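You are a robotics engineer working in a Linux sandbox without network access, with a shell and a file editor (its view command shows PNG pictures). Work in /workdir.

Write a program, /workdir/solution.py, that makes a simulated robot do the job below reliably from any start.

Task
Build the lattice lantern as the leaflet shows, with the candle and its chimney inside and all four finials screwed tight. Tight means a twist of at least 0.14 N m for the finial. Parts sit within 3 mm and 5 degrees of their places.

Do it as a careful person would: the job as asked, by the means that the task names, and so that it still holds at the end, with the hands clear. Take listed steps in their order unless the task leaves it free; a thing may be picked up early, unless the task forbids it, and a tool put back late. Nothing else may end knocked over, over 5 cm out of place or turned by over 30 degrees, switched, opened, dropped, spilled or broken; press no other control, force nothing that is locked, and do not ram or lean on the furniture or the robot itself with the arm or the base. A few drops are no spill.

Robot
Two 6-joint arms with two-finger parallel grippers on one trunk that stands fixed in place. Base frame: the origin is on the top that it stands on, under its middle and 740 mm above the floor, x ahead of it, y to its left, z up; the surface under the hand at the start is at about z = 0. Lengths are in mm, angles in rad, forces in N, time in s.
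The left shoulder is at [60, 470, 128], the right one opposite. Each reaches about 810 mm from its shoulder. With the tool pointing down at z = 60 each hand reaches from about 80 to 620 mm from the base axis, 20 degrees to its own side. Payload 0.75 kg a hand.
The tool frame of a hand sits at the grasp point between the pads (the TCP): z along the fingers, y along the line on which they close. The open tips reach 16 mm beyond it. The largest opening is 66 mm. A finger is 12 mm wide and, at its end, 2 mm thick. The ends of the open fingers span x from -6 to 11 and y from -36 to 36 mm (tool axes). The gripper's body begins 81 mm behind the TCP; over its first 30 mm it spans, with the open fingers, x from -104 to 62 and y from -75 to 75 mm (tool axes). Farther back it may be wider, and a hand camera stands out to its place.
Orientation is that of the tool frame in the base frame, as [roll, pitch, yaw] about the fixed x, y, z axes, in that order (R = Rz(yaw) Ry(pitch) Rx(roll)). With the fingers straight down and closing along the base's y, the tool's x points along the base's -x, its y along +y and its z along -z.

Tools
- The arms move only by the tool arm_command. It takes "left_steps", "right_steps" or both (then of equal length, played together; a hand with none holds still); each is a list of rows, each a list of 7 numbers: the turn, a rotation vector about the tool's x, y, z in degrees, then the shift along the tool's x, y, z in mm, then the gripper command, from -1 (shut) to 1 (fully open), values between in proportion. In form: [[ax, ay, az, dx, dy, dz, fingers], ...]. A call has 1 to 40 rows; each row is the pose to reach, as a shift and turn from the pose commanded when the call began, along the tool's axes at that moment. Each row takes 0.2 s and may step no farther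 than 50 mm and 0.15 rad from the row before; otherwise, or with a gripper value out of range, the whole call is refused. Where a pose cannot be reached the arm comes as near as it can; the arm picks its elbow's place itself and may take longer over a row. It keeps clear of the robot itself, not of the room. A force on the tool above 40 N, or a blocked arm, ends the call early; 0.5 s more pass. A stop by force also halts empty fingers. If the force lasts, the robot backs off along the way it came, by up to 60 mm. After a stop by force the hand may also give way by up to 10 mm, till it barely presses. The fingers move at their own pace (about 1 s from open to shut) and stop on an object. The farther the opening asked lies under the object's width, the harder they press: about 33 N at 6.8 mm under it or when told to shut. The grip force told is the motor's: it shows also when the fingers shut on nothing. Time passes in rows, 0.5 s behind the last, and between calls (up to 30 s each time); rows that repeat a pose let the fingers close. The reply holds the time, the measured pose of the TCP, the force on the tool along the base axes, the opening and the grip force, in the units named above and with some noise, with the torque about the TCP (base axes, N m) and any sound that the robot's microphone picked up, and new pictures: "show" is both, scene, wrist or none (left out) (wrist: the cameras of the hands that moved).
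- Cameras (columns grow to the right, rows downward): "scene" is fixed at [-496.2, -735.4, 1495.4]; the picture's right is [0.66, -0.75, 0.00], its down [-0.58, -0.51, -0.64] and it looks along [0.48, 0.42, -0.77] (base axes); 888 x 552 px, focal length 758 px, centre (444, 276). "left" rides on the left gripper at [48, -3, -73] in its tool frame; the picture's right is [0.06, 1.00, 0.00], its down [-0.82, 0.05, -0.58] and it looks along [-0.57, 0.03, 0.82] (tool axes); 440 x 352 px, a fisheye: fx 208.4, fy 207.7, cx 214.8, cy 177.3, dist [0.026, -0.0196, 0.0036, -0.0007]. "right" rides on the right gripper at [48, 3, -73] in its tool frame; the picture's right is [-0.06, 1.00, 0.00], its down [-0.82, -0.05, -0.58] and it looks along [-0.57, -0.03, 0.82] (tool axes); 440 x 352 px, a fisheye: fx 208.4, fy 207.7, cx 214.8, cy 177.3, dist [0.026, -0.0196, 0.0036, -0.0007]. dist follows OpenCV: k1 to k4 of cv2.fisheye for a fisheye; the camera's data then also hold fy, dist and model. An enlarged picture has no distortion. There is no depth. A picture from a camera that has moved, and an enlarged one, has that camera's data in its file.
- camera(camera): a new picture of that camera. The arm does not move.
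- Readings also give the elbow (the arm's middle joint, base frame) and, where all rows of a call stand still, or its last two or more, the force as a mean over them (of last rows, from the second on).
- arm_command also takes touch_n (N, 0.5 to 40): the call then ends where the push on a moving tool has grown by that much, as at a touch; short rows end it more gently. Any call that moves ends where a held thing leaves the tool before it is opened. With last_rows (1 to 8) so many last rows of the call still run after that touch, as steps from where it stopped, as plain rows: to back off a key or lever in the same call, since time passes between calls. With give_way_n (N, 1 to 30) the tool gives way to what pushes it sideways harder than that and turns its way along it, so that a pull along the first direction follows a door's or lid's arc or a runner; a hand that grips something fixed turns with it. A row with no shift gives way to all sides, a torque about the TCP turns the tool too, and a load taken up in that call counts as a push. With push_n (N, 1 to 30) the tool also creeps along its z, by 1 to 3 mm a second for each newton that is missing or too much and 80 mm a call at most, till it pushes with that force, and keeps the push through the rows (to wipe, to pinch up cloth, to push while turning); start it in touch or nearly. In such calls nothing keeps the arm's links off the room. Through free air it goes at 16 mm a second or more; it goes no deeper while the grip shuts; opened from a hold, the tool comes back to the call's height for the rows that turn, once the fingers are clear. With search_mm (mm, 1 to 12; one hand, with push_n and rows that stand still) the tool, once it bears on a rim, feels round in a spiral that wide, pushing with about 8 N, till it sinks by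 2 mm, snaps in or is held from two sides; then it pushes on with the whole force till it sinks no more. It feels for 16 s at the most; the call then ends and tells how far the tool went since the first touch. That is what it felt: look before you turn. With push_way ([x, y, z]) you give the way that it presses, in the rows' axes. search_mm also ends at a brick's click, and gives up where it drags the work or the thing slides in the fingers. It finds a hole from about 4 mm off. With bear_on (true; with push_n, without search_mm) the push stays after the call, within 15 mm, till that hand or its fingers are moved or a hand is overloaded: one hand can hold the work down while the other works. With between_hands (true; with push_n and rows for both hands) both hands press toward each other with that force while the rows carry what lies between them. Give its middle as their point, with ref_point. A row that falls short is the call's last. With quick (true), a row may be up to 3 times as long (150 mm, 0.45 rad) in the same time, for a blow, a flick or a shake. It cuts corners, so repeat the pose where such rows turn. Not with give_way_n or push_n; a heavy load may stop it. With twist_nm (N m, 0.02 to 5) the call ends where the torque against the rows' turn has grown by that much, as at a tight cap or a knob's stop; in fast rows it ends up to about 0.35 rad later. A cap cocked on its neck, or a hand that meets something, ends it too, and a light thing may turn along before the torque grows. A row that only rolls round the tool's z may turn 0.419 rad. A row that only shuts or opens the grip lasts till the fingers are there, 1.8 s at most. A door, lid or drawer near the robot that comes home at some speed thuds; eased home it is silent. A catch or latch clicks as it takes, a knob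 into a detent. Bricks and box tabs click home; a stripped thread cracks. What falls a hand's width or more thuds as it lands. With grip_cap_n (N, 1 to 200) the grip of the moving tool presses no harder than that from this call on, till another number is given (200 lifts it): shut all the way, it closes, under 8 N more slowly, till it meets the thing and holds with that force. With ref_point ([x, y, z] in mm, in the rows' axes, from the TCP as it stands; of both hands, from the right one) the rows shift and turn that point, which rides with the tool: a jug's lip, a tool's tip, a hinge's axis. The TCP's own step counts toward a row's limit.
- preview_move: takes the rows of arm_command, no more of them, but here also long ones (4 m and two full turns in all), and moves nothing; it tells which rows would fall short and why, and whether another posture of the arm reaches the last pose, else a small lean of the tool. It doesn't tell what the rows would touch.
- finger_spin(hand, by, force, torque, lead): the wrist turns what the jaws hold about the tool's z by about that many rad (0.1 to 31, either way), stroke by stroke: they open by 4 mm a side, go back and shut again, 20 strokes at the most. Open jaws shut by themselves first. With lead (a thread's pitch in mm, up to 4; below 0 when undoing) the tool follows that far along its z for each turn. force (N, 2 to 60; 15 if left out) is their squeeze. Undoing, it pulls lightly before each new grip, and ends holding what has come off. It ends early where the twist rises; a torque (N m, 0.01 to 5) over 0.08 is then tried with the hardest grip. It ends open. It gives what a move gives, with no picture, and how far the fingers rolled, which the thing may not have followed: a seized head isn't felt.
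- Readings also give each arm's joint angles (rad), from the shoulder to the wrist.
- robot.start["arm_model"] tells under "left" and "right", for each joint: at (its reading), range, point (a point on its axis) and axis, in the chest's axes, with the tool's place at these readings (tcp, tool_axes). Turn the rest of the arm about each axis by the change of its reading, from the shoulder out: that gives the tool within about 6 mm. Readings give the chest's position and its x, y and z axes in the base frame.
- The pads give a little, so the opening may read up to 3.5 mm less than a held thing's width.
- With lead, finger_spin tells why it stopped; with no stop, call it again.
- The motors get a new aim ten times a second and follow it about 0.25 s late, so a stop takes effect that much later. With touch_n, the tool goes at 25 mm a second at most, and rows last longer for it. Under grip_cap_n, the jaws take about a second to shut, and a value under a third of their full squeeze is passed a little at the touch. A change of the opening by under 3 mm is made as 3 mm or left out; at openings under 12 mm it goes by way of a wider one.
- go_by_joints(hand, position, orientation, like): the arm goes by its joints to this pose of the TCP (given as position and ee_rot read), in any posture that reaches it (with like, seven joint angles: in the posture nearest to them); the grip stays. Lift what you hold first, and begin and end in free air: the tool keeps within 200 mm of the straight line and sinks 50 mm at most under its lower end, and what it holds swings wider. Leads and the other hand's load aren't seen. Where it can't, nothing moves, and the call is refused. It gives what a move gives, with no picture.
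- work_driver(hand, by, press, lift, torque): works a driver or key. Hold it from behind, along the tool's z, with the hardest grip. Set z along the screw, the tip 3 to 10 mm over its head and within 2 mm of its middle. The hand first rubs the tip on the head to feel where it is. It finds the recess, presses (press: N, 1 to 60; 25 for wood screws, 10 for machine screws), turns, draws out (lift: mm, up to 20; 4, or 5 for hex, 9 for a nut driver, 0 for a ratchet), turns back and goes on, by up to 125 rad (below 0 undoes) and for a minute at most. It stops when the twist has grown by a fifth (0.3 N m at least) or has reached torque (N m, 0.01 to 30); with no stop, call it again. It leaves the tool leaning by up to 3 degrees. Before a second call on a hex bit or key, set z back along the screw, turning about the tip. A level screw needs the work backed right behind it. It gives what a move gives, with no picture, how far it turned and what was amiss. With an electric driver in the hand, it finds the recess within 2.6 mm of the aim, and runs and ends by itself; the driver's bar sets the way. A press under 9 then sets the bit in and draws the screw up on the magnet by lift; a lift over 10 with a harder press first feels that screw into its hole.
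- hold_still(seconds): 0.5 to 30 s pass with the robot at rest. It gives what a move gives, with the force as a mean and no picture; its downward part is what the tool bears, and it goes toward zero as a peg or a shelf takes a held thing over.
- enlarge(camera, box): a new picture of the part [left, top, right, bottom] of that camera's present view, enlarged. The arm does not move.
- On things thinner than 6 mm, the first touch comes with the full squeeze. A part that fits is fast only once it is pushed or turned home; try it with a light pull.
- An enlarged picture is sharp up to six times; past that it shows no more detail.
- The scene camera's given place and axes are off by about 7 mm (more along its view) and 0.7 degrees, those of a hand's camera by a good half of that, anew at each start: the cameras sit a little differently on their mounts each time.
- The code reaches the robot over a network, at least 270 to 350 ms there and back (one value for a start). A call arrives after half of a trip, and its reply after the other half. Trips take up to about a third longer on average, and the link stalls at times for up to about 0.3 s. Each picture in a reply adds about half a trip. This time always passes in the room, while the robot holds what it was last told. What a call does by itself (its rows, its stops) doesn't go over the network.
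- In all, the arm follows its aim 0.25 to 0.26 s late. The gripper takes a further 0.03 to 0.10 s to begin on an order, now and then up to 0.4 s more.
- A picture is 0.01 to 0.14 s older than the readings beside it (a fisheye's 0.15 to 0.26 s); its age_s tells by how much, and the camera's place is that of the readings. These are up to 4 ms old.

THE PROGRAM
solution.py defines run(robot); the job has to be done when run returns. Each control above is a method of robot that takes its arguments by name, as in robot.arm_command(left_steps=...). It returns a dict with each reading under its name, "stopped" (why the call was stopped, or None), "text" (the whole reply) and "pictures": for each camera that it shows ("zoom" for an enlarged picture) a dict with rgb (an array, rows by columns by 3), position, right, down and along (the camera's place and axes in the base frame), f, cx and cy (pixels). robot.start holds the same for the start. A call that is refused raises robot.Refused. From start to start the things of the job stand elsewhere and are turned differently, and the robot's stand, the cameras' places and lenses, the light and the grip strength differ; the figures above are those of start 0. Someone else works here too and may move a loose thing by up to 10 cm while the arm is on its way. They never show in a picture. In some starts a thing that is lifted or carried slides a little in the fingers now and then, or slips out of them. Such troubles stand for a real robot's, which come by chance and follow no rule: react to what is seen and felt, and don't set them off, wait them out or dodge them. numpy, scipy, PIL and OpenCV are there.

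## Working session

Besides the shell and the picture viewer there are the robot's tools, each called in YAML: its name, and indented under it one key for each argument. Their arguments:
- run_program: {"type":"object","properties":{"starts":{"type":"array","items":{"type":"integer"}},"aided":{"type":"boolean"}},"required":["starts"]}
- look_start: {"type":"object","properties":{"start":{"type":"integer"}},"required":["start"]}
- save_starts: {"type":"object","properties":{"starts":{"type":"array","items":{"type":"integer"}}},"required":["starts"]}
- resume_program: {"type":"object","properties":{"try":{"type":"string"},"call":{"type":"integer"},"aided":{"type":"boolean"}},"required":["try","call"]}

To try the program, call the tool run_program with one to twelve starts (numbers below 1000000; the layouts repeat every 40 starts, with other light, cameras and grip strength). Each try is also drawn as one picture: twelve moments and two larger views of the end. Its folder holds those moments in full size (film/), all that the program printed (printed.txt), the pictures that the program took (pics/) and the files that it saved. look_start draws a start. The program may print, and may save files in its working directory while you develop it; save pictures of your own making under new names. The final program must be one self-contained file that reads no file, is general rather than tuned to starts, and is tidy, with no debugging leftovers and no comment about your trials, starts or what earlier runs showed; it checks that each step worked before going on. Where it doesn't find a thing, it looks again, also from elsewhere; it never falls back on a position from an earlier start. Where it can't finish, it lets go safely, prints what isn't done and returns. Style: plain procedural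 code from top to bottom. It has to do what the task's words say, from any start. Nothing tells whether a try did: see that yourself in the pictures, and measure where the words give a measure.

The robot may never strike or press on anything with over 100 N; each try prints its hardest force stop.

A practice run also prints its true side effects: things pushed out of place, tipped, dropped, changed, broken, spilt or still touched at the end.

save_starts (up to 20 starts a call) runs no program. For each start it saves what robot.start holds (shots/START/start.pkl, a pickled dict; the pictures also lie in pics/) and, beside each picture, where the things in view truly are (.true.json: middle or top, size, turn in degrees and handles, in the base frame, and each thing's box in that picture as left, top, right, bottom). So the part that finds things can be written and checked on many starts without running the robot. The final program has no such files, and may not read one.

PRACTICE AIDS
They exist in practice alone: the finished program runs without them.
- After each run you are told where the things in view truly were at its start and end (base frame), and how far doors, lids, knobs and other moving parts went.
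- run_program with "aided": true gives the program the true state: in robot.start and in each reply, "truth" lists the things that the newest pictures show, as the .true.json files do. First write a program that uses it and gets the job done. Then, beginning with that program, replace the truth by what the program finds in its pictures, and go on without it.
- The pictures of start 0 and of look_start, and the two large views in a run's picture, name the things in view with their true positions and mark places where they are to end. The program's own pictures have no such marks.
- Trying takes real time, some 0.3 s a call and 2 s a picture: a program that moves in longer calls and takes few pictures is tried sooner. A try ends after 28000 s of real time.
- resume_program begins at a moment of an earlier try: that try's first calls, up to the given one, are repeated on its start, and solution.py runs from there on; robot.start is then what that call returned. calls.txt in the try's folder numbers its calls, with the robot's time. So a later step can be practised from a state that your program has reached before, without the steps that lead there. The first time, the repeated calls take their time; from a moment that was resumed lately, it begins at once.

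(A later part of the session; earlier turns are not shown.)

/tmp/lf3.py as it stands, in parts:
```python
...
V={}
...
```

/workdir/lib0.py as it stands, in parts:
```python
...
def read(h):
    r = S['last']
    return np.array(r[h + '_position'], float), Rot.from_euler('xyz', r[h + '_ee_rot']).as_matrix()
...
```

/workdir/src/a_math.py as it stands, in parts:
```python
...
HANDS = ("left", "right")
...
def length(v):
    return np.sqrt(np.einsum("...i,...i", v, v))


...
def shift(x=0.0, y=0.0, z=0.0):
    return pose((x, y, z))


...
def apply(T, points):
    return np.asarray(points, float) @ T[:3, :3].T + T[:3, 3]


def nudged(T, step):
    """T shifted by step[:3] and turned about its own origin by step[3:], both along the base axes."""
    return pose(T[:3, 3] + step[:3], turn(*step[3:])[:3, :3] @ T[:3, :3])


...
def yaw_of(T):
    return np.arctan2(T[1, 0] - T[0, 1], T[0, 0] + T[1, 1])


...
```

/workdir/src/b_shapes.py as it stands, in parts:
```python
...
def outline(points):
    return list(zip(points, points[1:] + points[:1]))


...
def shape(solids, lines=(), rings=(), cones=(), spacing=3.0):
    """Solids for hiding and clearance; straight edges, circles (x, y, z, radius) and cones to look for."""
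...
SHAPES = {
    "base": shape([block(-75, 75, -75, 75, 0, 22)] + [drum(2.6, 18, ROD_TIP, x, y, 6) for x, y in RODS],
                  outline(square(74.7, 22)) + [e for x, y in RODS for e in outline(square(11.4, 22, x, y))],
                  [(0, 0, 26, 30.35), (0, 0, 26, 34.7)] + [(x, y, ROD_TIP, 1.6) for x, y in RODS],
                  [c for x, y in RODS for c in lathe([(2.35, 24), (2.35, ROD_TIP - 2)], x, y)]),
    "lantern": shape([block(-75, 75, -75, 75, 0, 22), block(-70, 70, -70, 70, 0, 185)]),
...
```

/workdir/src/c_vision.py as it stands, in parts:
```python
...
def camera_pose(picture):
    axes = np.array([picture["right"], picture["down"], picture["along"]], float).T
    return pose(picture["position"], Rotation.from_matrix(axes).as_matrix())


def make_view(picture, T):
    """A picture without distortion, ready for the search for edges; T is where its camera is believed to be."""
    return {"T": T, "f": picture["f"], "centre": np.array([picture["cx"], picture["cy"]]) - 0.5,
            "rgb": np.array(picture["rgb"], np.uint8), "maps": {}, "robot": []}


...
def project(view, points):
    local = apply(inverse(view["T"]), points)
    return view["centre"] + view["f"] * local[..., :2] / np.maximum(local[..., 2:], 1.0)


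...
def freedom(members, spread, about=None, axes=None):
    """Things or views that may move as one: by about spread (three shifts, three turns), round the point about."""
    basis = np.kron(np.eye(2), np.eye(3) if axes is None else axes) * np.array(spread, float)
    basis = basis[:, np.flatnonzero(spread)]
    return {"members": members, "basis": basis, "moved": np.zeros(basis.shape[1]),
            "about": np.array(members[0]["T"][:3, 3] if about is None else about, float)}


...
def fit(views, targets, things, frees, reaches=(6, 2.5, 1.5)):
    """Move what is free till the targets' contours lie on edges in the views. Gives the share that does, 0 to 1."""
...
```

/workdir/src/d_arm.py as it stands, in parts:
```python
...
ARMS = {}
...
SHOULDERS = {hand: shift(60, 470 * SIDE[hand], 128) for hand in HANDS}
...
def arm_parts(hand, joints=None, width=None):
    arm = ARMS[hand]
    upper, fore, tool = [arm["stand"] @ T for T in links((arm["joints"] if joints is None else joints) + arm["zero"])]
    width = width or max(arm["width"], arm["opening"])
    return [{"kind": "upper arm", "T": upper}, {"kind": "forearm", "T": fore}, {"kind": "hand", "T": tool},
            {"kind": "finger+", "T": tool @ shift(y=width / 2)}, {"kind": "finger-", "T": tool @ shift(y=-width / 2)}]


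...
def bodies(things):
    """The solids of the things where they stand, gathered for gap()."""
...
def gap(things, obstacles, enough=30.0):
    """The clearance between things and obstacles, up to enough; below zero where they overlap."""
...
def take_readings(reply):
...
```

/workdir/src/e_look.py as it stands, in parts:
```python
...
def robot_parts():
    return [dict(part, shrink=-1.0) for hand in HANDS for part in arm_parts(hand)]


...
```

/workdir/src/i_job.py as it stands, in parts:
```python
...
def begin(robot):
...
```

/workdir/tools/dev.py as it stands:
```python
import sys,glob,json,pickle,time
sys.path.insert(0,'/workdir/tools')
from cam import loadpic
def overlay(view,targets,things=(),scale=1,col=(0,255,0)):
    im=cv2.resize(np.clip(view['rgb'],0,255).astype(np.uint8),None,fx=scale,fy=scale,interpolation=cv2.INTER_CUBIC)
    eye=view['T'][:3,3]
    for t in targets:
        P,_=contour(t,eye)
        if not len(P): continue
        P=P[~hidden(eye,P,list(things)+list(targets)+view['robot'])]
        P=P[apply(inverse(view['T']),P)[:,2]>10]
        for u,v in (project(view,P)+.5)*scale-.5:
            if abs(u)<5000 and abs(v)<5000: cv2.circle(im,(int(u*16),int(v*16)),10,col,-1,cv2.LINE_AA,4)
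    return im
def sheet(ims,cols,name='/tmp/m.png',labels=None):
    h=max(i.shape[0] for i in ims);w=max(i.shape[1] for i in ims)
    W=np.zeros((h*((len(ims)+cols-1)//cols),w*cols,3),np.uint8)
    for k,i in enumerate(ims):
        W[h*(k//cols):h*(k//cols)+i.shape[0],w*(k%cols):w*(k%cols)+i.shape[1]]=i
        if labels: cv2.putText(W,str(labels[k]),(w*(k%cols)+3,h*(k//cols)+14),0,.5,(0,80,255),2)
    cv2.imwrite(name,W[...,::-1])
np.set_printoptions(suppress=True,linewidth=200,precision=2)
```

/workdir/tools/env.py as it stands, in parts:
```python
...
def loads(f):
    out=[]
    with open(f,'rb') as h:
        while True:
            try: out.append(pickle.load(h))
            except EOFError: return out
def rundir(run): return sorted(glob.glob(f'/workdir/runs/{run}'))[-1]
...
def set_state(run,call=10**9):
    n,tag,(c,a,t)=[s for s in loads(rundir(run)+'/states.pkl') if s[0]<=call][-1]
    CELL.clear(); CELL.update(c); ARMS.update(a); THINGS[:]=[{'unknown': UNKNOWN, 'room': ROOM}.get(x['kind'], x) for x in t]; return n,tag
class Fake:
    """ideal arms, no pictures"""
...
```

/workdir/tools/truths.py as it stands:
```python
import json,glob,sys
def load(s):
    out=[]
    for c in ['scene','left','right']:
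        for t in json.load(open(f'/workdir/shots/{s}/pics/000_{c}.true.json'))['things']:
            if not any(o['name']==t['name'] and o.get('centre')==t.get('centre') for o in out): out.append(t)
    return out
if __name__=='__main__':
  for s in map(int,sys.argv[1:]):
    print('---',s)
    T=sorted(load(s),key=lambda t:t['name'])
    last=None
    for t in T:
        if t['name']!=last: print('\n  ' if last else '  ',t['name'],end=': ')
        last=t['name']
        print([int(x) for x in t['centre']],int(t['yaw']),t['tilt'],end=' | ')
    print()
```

```bash
cd /workdir && cat > /tmp/t.py <<'E'
exec(open('/workdir/tools/env.py').read())
def dist(P,Q): 
    from scipy.spatial import cKDTree
    return cKDTree(Q).query(P)[0].min()
def feats(h):
    P=arm_parts(h); pts=np.vstack([apply(p['T'],b['points'][:,:3]) for p in P[2:] for b in SHAPES[p['kind']]['solids']])
    L=pts-SHOULDERS[h][:3,3]*(1,1,0); r=length(L[:,:2]); k=r.argmin()
    plate=np.hypot(np.maximum(r-104,0),np.maximum(L[:,2]-22,0)).min()
    return r[k],L[k,2],plate,gap(P[2:],bodies(P[:1]),200),length(pts[:,:2]).min()
rows=[]
for run in ['025_start%d'%s for s in (0,1,3,5,9,14,20)]+['024_start11','024_start9','023_start6','023_start14']:
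    set_state(run); ok=[]
    for x in HANDS: ARMS[x].update(held=None,stand=SHOULDERS[x],zero=np.zeros(6),opening=0)
    for r in loads(rundir(run)+'/reads.pkl'):
        take_readings(r)
        for h in HANDS:
            p=ARMS[h]['read'][:3,3]
            if length((p-SHOULDERS[h][:3,3])[:2])<210 or length(p[:2])<170: rows.append((run[2:],r['call'],h[0],any('reach' in k for k in r) or bool(r['stopped']),*np.round(feats(h)),ARMS[h]['joints'].round(1)))
for col,name in ((4,'radius'),(6,'plate'),(7,'upper'),(8,'trunk')):
    print(name); seen={}
    for r in sorted(rows,key=lambda r:r[col]):
        key=(r[0],r[1]//100,r[3])
        if key not in seen and len(seen)<6: seen[key]=1; print('  ',*r)
print([r[1:2]+tuple(map(int,r[4:8])) for r in rows if r[3]])
E
python3 /tmp/t.py; cat /tmp/lf3.py | head -40
```

```text
radius
   5_start9 52 r False 1.0 378.0 271.0 111.0 417.0 [-0.2 -0.9  2.   0.1  2.1  0.1]
   5_start9 333 r False 2.0 405.0 274.0 113.0 432.0 [-0.4 -0.9  1.9  0.1  2.1  0.1]
   5_start9 829 r False 2.0 437.0 272.0 108.0 401.0 [-0.  -1.   2.   0.   2.1 -0.1]
   5_start9 932 r False 2.0 368.0 262.0 106.0 386.0 [ 0.6 -1.   2.  -0.1  2.1 -0. ]
   5_start9 1545 r False 2.0 405.0 277.0 116.0 402.0 [ 0.2 -0.9  1.9 -0.   2.1 -0. ]
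   5_start9 1657 r False 2.0 367.0 260.0 105.0 420.0 [-0.3 -1.   2.   0.1  2.1  0.1]
plate
   5_start5 986 r False 86.0 86.0 27.0 87.0 404.0 [ 0.3 -0.4  2.8 -0.1  0.8  0. ]
   5_start3 980 r False 105.0 109.0 49.0 99.0 245.0 [ 1.2 -0.4  2.7  0.   0.8 -0.2]
   5_start1 232 r True 119.0 84.0 58.0 75.0 544.0 [-0.6 -0.   2.3  0.2  1.6 -2.5]
   5_start1 233 r False 117.0 87.0 60.0 73.0 544.0 [-0.6 -0.   2.3  0.2  1.6 -2.5]
   4_start11 172 r False 119.0 138.0 61.0 87.0 410.0 [ 0.3 -0.5  2.6  0.   1.   0.7]
   5_start3 1000 r False 188.0 27.0 84.0 154.0 200.0 [1.2 0.1 2.2 0.1 1.3 0.1]
upper
   5_start1 253 r False 94.0 184.0 115.0 49.0 511.0 [-1.  -0.2  2.4  0.5  1.8 -2.6]
   5_start1 250 r True 95.0 137.0 68.0 56.0 512.0 [-1.  -0.1  2.5  0.5  1.7 -2.8]
   5_start20 714 l False 77.0 276.0 161.0 76.0 358.0 [-0.7 -0.7  2.4  0.2  1.3  2.4]
   5_start5 979 r False 89.0 130.0 43.0 84.0 404.0 [ 0.3 -0.5  2.7 -0.1  1.   0. ]
   5_start3 971 r False 105.0 154.0 63.0 87.0 244.0 [ 1.1 -0.5  2.6  0.   1.  -0.2]
   4_start11 171 r False 119.0 139.0 62.0 87.0 410.0 [ 0.3 -0.5  2.6  0.   1.   0.7]
trunk
   5_start1 1279 l False 335.0 98.0 243.0 200.0 32.0 [-1.6  0.4  1.8  0.6  1.2 -2.2]
   5_start20 1244 r False 342.0 93.0 249.0 200.0 36.0 [ 1.4  0.3  1.9 -0.   0.6 -1.6]
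   5_start5 103 r False 365.0 154.0 292.0 200.0 44.0 [ 1.5  0.4  1.6 -0.1  1.4  0. ]
   5_start3 643 r False 374.0 149.0 290.0 200.0 47.0 [ 1.3  0.4  1.6  0.2  1.  -1.6]
   5_start1 1438 l False 265.0 83.0 173.0 200.0 51.0 [-1.7  0.1  2.3  1.1  0.4  1.4]
   5_start1 175 r False 401.0 92.0 305.0 200.0 54.0 [1.4 0.6 1.4 0.3 1.2 1.2]
[(232, 119, 84, 58, 75), (238, 103, 120, 67, 60), (244, 96, 138, 68, 57), (250, 95, 137, 68, 56), (256, 96, 137, 68, 57), (262, 94, 137, 68, 57), (268, 93, 137, 68, 56), (274, 94, 136, 68, 56)]
exec(open('/workdir/tools/env.py').read())
D={1:((439,68),(0,0),{(1,0):(85,292),(1,1):(207,34),(-1,1):(570,221)}),32:((455,29),(0,500),{(1,0):(68,770),(1,1):(196,519),(-1,1):(594,810)}),
28:((440,91),(600,500),{(1,1):(843,570),(-1,1):(1088,788),(-1,0):(939,987),(1,0):(731,758)}),18:((167,69),(600,0),{(-1,1):(936,33),(-1,0):(1081,309)})}
V={}
for s in D: p=pickle.load(open(f'/workdir/shots/{s}/start.pkl','rb'))['pictures']['scene']; V[s]=make_view(p,camera_pose(p))
def f(x):
    r=[]
    for k,(s,(o,t,C)) in enumerate(D.items()):
        T=shift(*x[3+3*k:5+3*k])@turn(z=x[5+3*k])
        for (a,b),u in C.items(): r+=list(project(V[s],apply(T,(b*x[1],a*x[0],b*x[2])))-(np.array(o)+(np.array(u)-t+.5)/2-.5))
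    return r
r=least_squares(f,[220,100,330]+[550,-100,0]*4); print(r.x,r.fun)
x=r.x; T=shift(*x[3:5])@turn(z=x[5])@turn(y=np.arctan2(x[1],x[2]))
for u in [(196,68),(158,147),(122,222),(89,288),(544,249),(262,410),(155,337),(430,418),(293,340)]:
    e=apply(inverse(T),V[1]['T'][:3,3]); d=rays(V[1],np.array((439,68))+(np.array(u)+.5)/2-.5)@T[:3,:3]; print((e-d*e[0]/d[0])[1:].round(),end='')
```

```bash
cd /workdir && python3 /tmp/lf3.py | head -3; cat > /tmp/lf4.py <<'E'
exec(open('/workdir/tools/det_test.py').read().split("if __name__")[0])
W,D,H=eval(sys.argv[1])
C=[(0,-W,0),(0,W,0),(D,W,H),(D,-W,H)]
SHAPES['leaflet']=shape([C+[(D,-W,0),(D,W,0)]],outline(C),spacing=6)
for s in range(40):
    st=pickle.load(open(f'/workdir/shots/{s}/start.pkl','rb')); begin(Fake(st)); p=st['pictures']['scene']; V=make_view(p,camera_pose(p)); V['robot']=robot_parts()
    T=truths.load(s); q=min([x['centre'] for x in T if x['name']=='grooved post'],key=lambda c:c[1]); b=np.array([q[0]-55,q[1]-150])
    G=[{'kind':'leaflet','T':shift(x,y)} for x in (510,550,590) for y in (-150,-100,-50,0)]
    for g in G: g['support']=fit([V],[g],[],[freedom([g],[20,25,0,0,0,.04])],(50,15,5))
    g=max(G,key=lambda g:g['support']); print(s,b.astype(int),(g['T'][:2,3]-b).round().astype(int),'%.0f %.2f'%(np.degrees(yaw_of(g['T'])),g['support']),end=' | ' if s%4<3 else '\n')
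E
```

```text
[ 210.21  147.31  258.98  551.65  -84.69   -0.03  525.05 -108.22   -0.05  528.47 -111.39    0.04  569.41  -58.17   -0.25] [ 1.39 -0.91 -0.79  1.9  -0.38 -0.24 -0.67 -1.91  0.09  1.9   0.42 -0.29  0.63 -2.2   0.43 -0.21 -0.46  0.7  -0.7   1.41 -0.48 -0.85  0.53  0.57]
[205. 267.][206. 178.][207.  88.][210.   3.][-205.  269.][-50.   6.][102.   2.][-199.   93.][-43.  83.]
```

```bash
cd /workdir && python3 /tmp/lf4.py "210,148.5,257"
```

```text
0 [375  10] [ 149 -109] 0 0.55 | 1 [325  10] [ 229 -196] -3 0.59 | 2 [325  10] [ 243 -119] -7 0.59 | 3 [325  10] [212 -95] 2 0.55
4 [375 -40] [226 -89] -1 0.59 | 5 [375 -40] [ 179 -112] -2 0.58 | 6 [325  10] [ 188 -106] 2 0.60 | 7 [325 -40] [ 200 -106] 4 0.64
8 [375  10] [ 191 -113] 2 0.55 | 9 [325  10] [ 206 -118] 2 0.62 | 10 [375  10] [ 189 -129] -6 0.40 | 11 [325 -40] [193 -92] -4 0.56
12 [325  10] [ 171 -108] -5 0.51 | 13 [325  10] [ 220 -113] -3 0.67 | 14 [375 -40] [ 249 -124] 6 0.51 | 15 [325  10] [ 136 -127] -0 0.68
16 [325  10] [ 237 -113] 3 0.62 | 17 [325  10] [263   9] 0 0.50 | 18 [375  10] [242 -21] -0 0.21 | 19 [325  10] [ 192 -132] -2 0.61
20 [325  10] [ 163 -104] -2 0.59 | 21 [325  10] [ 210 -118] 2 0.62 | 22 [325  10] [ 203 -105] -2 0.61 | 23 [325  10] [271 -90] -3 0.70
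24 [325  10] [ 221 -132] 5 0.54 | 25 [325  10] [199 -93] -3 0.57 | 26 [325  10] [ 206 -134] -0 0.62 | 27 [375  10] [ 201 -130] -4 0.60
28 [325  10] [ 201 -123] 3 0.64 | 29 [375 -40] [ 226 -136] -3 0.59 | 30 [325  10] [ 244 -117] 1 0.55 | 31 [375 -40] [ 205 -108] 4 0.58
32 [325  10] [ 202 -119] -3 0.57 | 33 [325  10] [ 180 -119] 0 0.57 | 34 [375 -40] [ 199 -125] 5 0.55 | 35 [375 -40] [ 181 -129] -3 0.60
36 [325  10] [ 271 -116] -0 0.66 | 37 [325  10] [ 219 -107] 2 0.62 | 38 [325  10] [188 -95] -2 0.59 | 39 [325  10] [ 172 -133] 3 0.45
```

```bash
cd /workdir && cat > /tmp/lf5.py <<'E'
exec(open('/workdir/tools/det_test.py').read().split("if __name__")[0])
import json
W,D,H=210,148.5,257
C=[(0,-W,0),(0,W,0),(D,W,H),(D,-W,H)]
SHAPES['leaflet']=shape([C+[(D,-W,0),(D,W,0)]],outline(C),spacing=6)
for s in range(40):
    st=pickle.load(open(f'/workdir/shots/{s}/start.pkl','rb')); begin(Fake(st)); p=st['pictures']['scene']; V=make_view(p,camera_pose(p)); V['robot']=robot_parts()
    T=truths.load(s); q=min([x['centre'] for x in T if x['name']=='grooved post'],key=lambda c:c[1]); b=np.array([q[0]-55,q[1]-150])
    J=json.load(open(f'/workdir/shots/{s}/pics/000_scene.true.json')); J=J if isinstance(J,list) else J.get('things',J)
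    if s==0: print(J[0])
    bk=[k for k in J[0] if 'box' in k][0]; ck='centre' if 'centre' in J[0] else 'middle'
    P=np.array([j[ck] for j in J]); U=np.array([np.reshape(j[bk],(2,2)).mean(0)-.5 for j in J]); T0=V['T']
    def f(x): V['T']=nudged(T0,x*[7,7,7,.012,.012,.012]); return np.r_[x,(project(V,P)-U).ravel()/1.5]
    f(least_squares(f,np.zeros(6),loss='soft_l1').x)
    G=[{'kind':'leaflet','T':shift(*b+(x,y))} for x in (170,205,240) for y in (-140,-110,-80)]
    for g in G: g['support']=fit([V],[g],[],[freedom([g],[20,25,0,0,0,.04])],(40,15,5))
    g=max(G,key=lambda g:g['support']); print(s,(g['T'][:2,3]-b).round().astype(int),'%.0f %.2f'%(np.degrees(yaw_of(g['T'])),g['support']),end=' | ' if s%5<4 else '\n')
E
python3 /tmp/lf5.py
```

```text
{'name': 'grooved post', 'centre': [430.0, 325.0, 75.0], 'size': [22.0, 22.0, 125.0], 'yaw': -90.0, 'tilt': 0, 'foot_top_z': [12.0, 137.0], 'box': [357, 186, 372, 228]}Traceback (most recent call last):
  File "/tmp/lf5.py", line 12, in <module>
    P=np.array([j[ck] for j in J]); U=np.array([np.reshape(j[bk],(2,2)).mean(0)-.5 for j in J]); T0=V['T']
                                                           ~^^^^
KeyError: 'box'
```

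```bash
cd /workdir && sed -i "s/    bk=\[k for.*/    bk='box'; ck='centre'; J=[j for j in J if 'box' in j]/; /if s==0/d" /tmp/lf5.py && python3 /tmp/lf5.py
```

```text
0 [ 158 -124] -0 0.61 | 1 [ 236 -109] -2 0.56 | 2 [ 225 -106] -6 0.58 | 3 [ 213 -106] 1 0.54 | 4 [ 209 -105] -0 0.59
5 [ 197 -111] -1 0.53 | 6 [ 192 -121] 1 0.60 | 7 [ 221 -132] 5 0.58 | 8 [ 201 -108] 3 0.52 | 9 [ 207 -115] 2 0.61
10 [183 -99] -7 0.47 | 11 [ 192 -102] -2 0.55 | 12 [187 -97] -3 0.57 | 13 [ 209 -113] -2 0.62 | 14 [ 231 -119] 5 0.43
15 [ 157 -118] 0 0.69 | 16 [ 220 -134] 2 0.64 | 17 [ 202 -132] 8 0.49 | 18 [ 198 -154] -3 0.20 | 19 [ 189 -123] -2 0.63
20 [ 182 -125] -1 0.53 | 21 [ 232 -105] 2 0.57 | 22 [ 193 -117] -0 0.59 | 23 [253 -98] -1 0.67 | 24 [ 237 -120] 4 0.54
25 [ 187 -106] -2 0.63 | 26 [ 203 -122] -0 0.65 | 27 [ 179 -117] -3 0.59 | 28 [ 222 -122] 3 0.68 | 29 [ 212 -127] -4 0.68
30 [ 217 -105] 0 0.54 | 31 [ 181 -114] 5 0.58 | 32 [ 202 -112] -4 0.54 | 33 [ 202 -113] 2 0.60 | 34 [ 209 -129] 5 0.56
35 [ 196 -115] -2 0.62 | 36 [ 235 -112] 1 0.66 | 37 [ 209 -110] 3 0.60 | 38 [ 185 -107] -2 0.59 | 39 [ 180 -117] 3 0.55
```

```bash
cd /workdir && cat > tools/times.py <<'E'
import sys,re,collections
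exec(open('/workdir/tools/env.py').read())
for run in sys.argv[1:]:
    L=[l.split() for l in open(rundir(run)+'/calls.txt')]; t={int(l[0]):float(l[1]) for l in L}; t[0]=0; name={int(l[0]):l[3] for l in L}
    kind={}; stage={}
    for l in open(rundir(run)+'/dev.txt'):
        w=l.split()
        if w and w[0].isdigit() and w[1] in('servo','fingers','move_','sway','twist'): kind[int(w[0])]=w[1]
        if len(w)>2 and w[1]=='CHECKPOINT': stage[w[2]]=round(t[int(w[0])])
    T=collections.Counter(); N=collections.Counter()
    for c in name: k=kind.get(c,name[c]); T[k]+=t[c]-t[c-1]; N[k]+=1
    print(run,{k:(N[k],round(T[k])) for k in T}); print(stage)
E
python3 tools/times.py 025_start3 025_start0; python3 - <<'E'
import re,collections
S=collections.defaultdict(list)
for s in (0,1,3,5,9,14,20):
    cur=None
    for l in open(f'/workdir/runs/025_start{s}/dev.txt'):
        w=l.split()
        if len(w)<2: continue
        if w[1]=='PLAN': cur=[w[2],0,0,0] if w[-1]=='seat' else None
        elif cur:
            if w[1]=='sway': cur[1]+=1
            if w[1]=='fit' and 'base' in l: cur[2]+=1
            if w[1] in('twist','SETBACK') or w[1]=='fingers' and cur[2]>0:
                if cur[2]: S[cur[0]].append('%d/%d%s'%(cur[2]-1,cur[1],'!' if w[1]=='SETBACK' else ''))
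                cur=None
for k in S: print(k,*S[k])
E
```

```text
025_start3 {'go_by_joints': (5, 17), 'arm_command': (212, 1223), 'enlarge': (345, 132), 'move_': (187, 487), 'servo': (306, 346), 'fingers': (119, 226), 'sway': (8, 45), 'twist': (92, 333)}
{'calibrated': 139, 'stock': 341, 'towed': 401, 'seat0': 465, 'seat1': 565, 'seat2': 630, 'seat3': 713, 'seat4': 791, 'seat5': 925, 'seat6': 1056, 'seat7': 1130, 'seat8': 1212, 'seat9': 1293, 'seat10': 1404, 'seat11': 1466, 'seat12': 1854, 'seat13': 2156, 'seat14': 2474, 'seat15': 2732, 'seat16': 2795}
025_start0 {'go_by_joints': (5, 7), 'arm_command': (229, 1385), 'enlarge': (384, 165), 'move_': (191, 505), 'servo': (248, 295), 'fingers': (124, 237), 'sway': (5, 28), 'twist': (98, 343)}
{'calibrated': 125, 'stock': 369, 'towed': 522, 'seat0': 576, 'seat1': 637, 'seat2': 703, 'seat3': 779, 'seat4': 908, 'seat5': 982, 'seat6': 1106, 'seat7': 1175, 'seat8': 1269, 'seat9': 1394, 'seat10': 1466, 'seat11': 1522, 'seat12': 1854, 'seat13': 2412, 'seat14': 2632, 'seat15': 2892, 'seat16': 2953}
cup 1/0 1/0 1/0 1/1 1/0 1/0 1/0
candle 1/0 1/0 1/0 2/2 1/2 1/0 1/0
chimney 1/0 1/0 1/0 1/2 1/0 3/4
post 1/0 1/0 1/0 1/0 2/2 4/6 1/0 3/4 1/0 1/0 1/1 1/0 1/1 1/2 1/0 1/0 1/0 1/0 1/0 1/2 1/0 1/0 1/0 1/0 1/0 1/0 1/1 1/0
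panel 1/0 2/2 1/0 1/0 1/1 2/4 2/2 2/2 1/0 1/1 1/0 2/4 2/2 1/0 1/0 1/1 1/1 4/8! 1/2 1/0 1/2 1/1 1/0 1/0 2/2
frame 1/0 1/1 1/0 1/0 1/0 1/0
finial 1/0 1/0 1/0 1/0 1/1 4/8! 1/0 1/0 1/0 1/0 1/0 1/0 1/0 1/0 1/0 1/0 2/4 1/0 1/0 1/0 1/0 1/0 1/0 1/0
hood 1/0 1/0 1/0 4/8! 4/8! 4/8! 4/8! 4/8! 4/8! 4/8! 4/8! 1/0 1/0
```

```bash
cd /workdir && ls -la . src tools && wc -l src/*; ls /tmp/*.py | head -50; free -m; nproc
```

```text
.:
total 140
drwxr-xr-x  9 agent agent  4096 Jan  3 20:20 .
drwxr-xr-x 22 root  root   4096 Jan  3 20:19 ..
drwxr-xr-x  2 agent agent  4096 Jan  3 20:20 __pycache__
-rw-r--r--  1 agent agent  4728 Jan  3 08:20 lib0.py
drwxr-xr-x  2 agent agent  4096 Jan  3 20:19 pics
drwxr-xr-x 57 agent agent  4096 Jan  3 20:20 runs
drwxr-xr-x 42 agent agent  4096 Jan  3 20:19 shots
-rw-r--r--  1 agent agent 87228 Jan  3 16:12 solution.py
drwxr-xr-x  2 agent agent  4096 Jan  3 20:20 src
drwxr-xr-x  3 agent agent  4096 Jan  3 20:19 start0
drwxr-xr-x  2 agent agent  4096 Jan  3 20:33 tools

src:
total 108
drwxr-xr-x 2 agent agent  4096 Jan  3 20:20 .
drwxr-xr-x 9 agent agent  4096 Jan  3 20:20 ..
-rw-r--r-- 1 agent agent  1554 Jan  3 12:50 a_math.py
-rw-r--r-- 1 agent agent  7443 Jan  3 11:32 b_shapes.py
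-rw-r--r-- 1 agent agent 10003 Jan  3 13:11 c_vision.py
-rw-r--r-- 1 agent agent 12637 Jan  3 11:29 d_arm.py
-rw-r--r-- 1 agent agent  8405 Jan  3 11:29 e_look.py
-rw-r--r-- 1 agent agent 13370 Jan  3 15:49 f_search.py
-rw-r--r-- 1 agent agent  7209 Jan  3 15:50 g_grasp.py
-rw-r--r-- 1 agent agent 12292 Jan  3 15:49 h_handle.py
-rw-r--r-- 1 agent agent  7357 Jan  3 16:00 i_job.py

tools:
total 148
drwxr-xr-x 2 agent agent 4096 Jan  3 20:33 .
drwxr-xr-x 9 agent agent 4096 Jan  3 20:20 ..
-rwxr-xr-x 1 agent agent  158 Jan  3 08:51 build.sh
-rw-r--r-- 1 agent agent  654 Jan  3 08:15 cam.py
-rw-r--r-- 1 agent agent 1625 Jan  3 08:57 det_test.py
-rw-r--r-- 1 agent agent 1145 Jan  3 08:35 dev.py
-rw-r--r-- 1 agent agent 1729 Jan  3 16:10 dry.py
-rwxr-xr-x 1 agent agent  166 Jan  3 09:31 dv.sh
-rw-r--r-- 1 agent agent 2318 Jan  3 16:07 env.py
-rwxr-xr-x 1 agent agent  279 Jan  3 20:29 ev.sh
-rw-r--r-- 1 agent agent 1629 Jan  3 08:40 fing1.py
-rw-r--r-- 1 agent agent  826 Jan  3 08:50 fing2.py
-rw-r--r-- 1 agent agent 1253 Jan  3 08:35 geo_base.py
-rw-r--r-- 1 agent agent 4813 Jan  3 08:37 geo_parts.py
-rw-r--r-- 1 agent agent 4389 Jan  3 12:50 hooks.py
-rw-r--r-- 1 agent agent 1351 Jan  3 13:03 id_test.py
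-rw-r--r-- 1 agent agent 1693 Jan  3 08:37 kin1.py
-rw-r--r-- 1 agent agent 2502 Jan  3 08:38 kin2.py
-rw-r--r-- 1 agent agent 1365 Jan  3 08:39 kin3.py
-rw-r--r-- 1 agent agent 1750 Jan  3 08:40 kin4.py
-rw-r--r-- 1 agent agent 1833 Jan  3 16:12 m_screw.py
-rw-r--r-- 1 agent agent  736 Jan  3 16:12 main.py
-rw-r--r-- 1 agent agent  715 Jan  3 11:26 map.py
-rw-r--r-- 1 agent agent  690 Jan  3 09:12 mkstate.py
-rwxr-xr-x 1 agent agent  217 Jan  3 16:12 mon.sh
-rw-r--r-- 1 agent agent  539 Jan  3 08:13 mont.py
-rw-r--r-- 1 agent agent 3687 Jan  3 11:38 plan_test.py
-rw-r--r-- 1 agent agent  545 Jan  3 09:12 resume.py
-rw-r--r-- 1 agent agent  579 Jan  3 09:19 show.py
-rw-r--r-- 1 agent agent  530 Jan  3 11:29 sub.py
-rw-r--r-- 1 agent agent  817 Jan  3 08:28 sysid.py
-rw-r--r-- 1 agent agent 1194 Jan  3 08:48 sysid2.py
-rw-r--r-- 1 agent agent 1052 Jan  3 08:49 sysid3.py
-rw-r--r-- 1 agent agent  686 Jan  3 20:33 times.py
-rw-r--r-- 1 agent agent  645 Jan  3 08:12 truths.py
   65 src/a_math.py
  119 src/b_shapes.py
  178 src/c_vision.py
  273 src/d_arm.py
  163 src/e_look.py
  266 src/f_search.py
  125 src/g_grasp.py
  261 src/h_handle.py
  166 src/i_job.py
 1616 total
/tmp/blob.py
/tmp/ch.py
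/tmp/ch2.py
/tmp/ch3.py
/tmp/col.py
/tmp/dry.py
/tmp/e.py
/tmp/fr.py
/tmp/fr2.py
/tmp/fr3.py
/tmp/g.py
/tmp/hold.py
/tmp/homemap.py
/tmp/lay.py
/tmp/lf.py
/tmp/lf2.py
/tmp/lf3.py
/tmp/lf4.py
/tmp/lf5.py
/tmp/m1.py
/tmp/m2.py
/tmp/m_post.py
/tmp/m_roll.py
/tmp/m_screw.py
/tmp/m_tow.py
/tmp/main.py
/tmp/pl.py
/tmp/pl2.py
/tmp/pl3.py
/tmp/sv.py
/tmp/t.py
/tmp/t1.py
/tmp/w.py
               total        used        free      shared  buff/cache   available
Mem:            3984         279        3576          13         346        3705
Swap:              0           0           0
2
```

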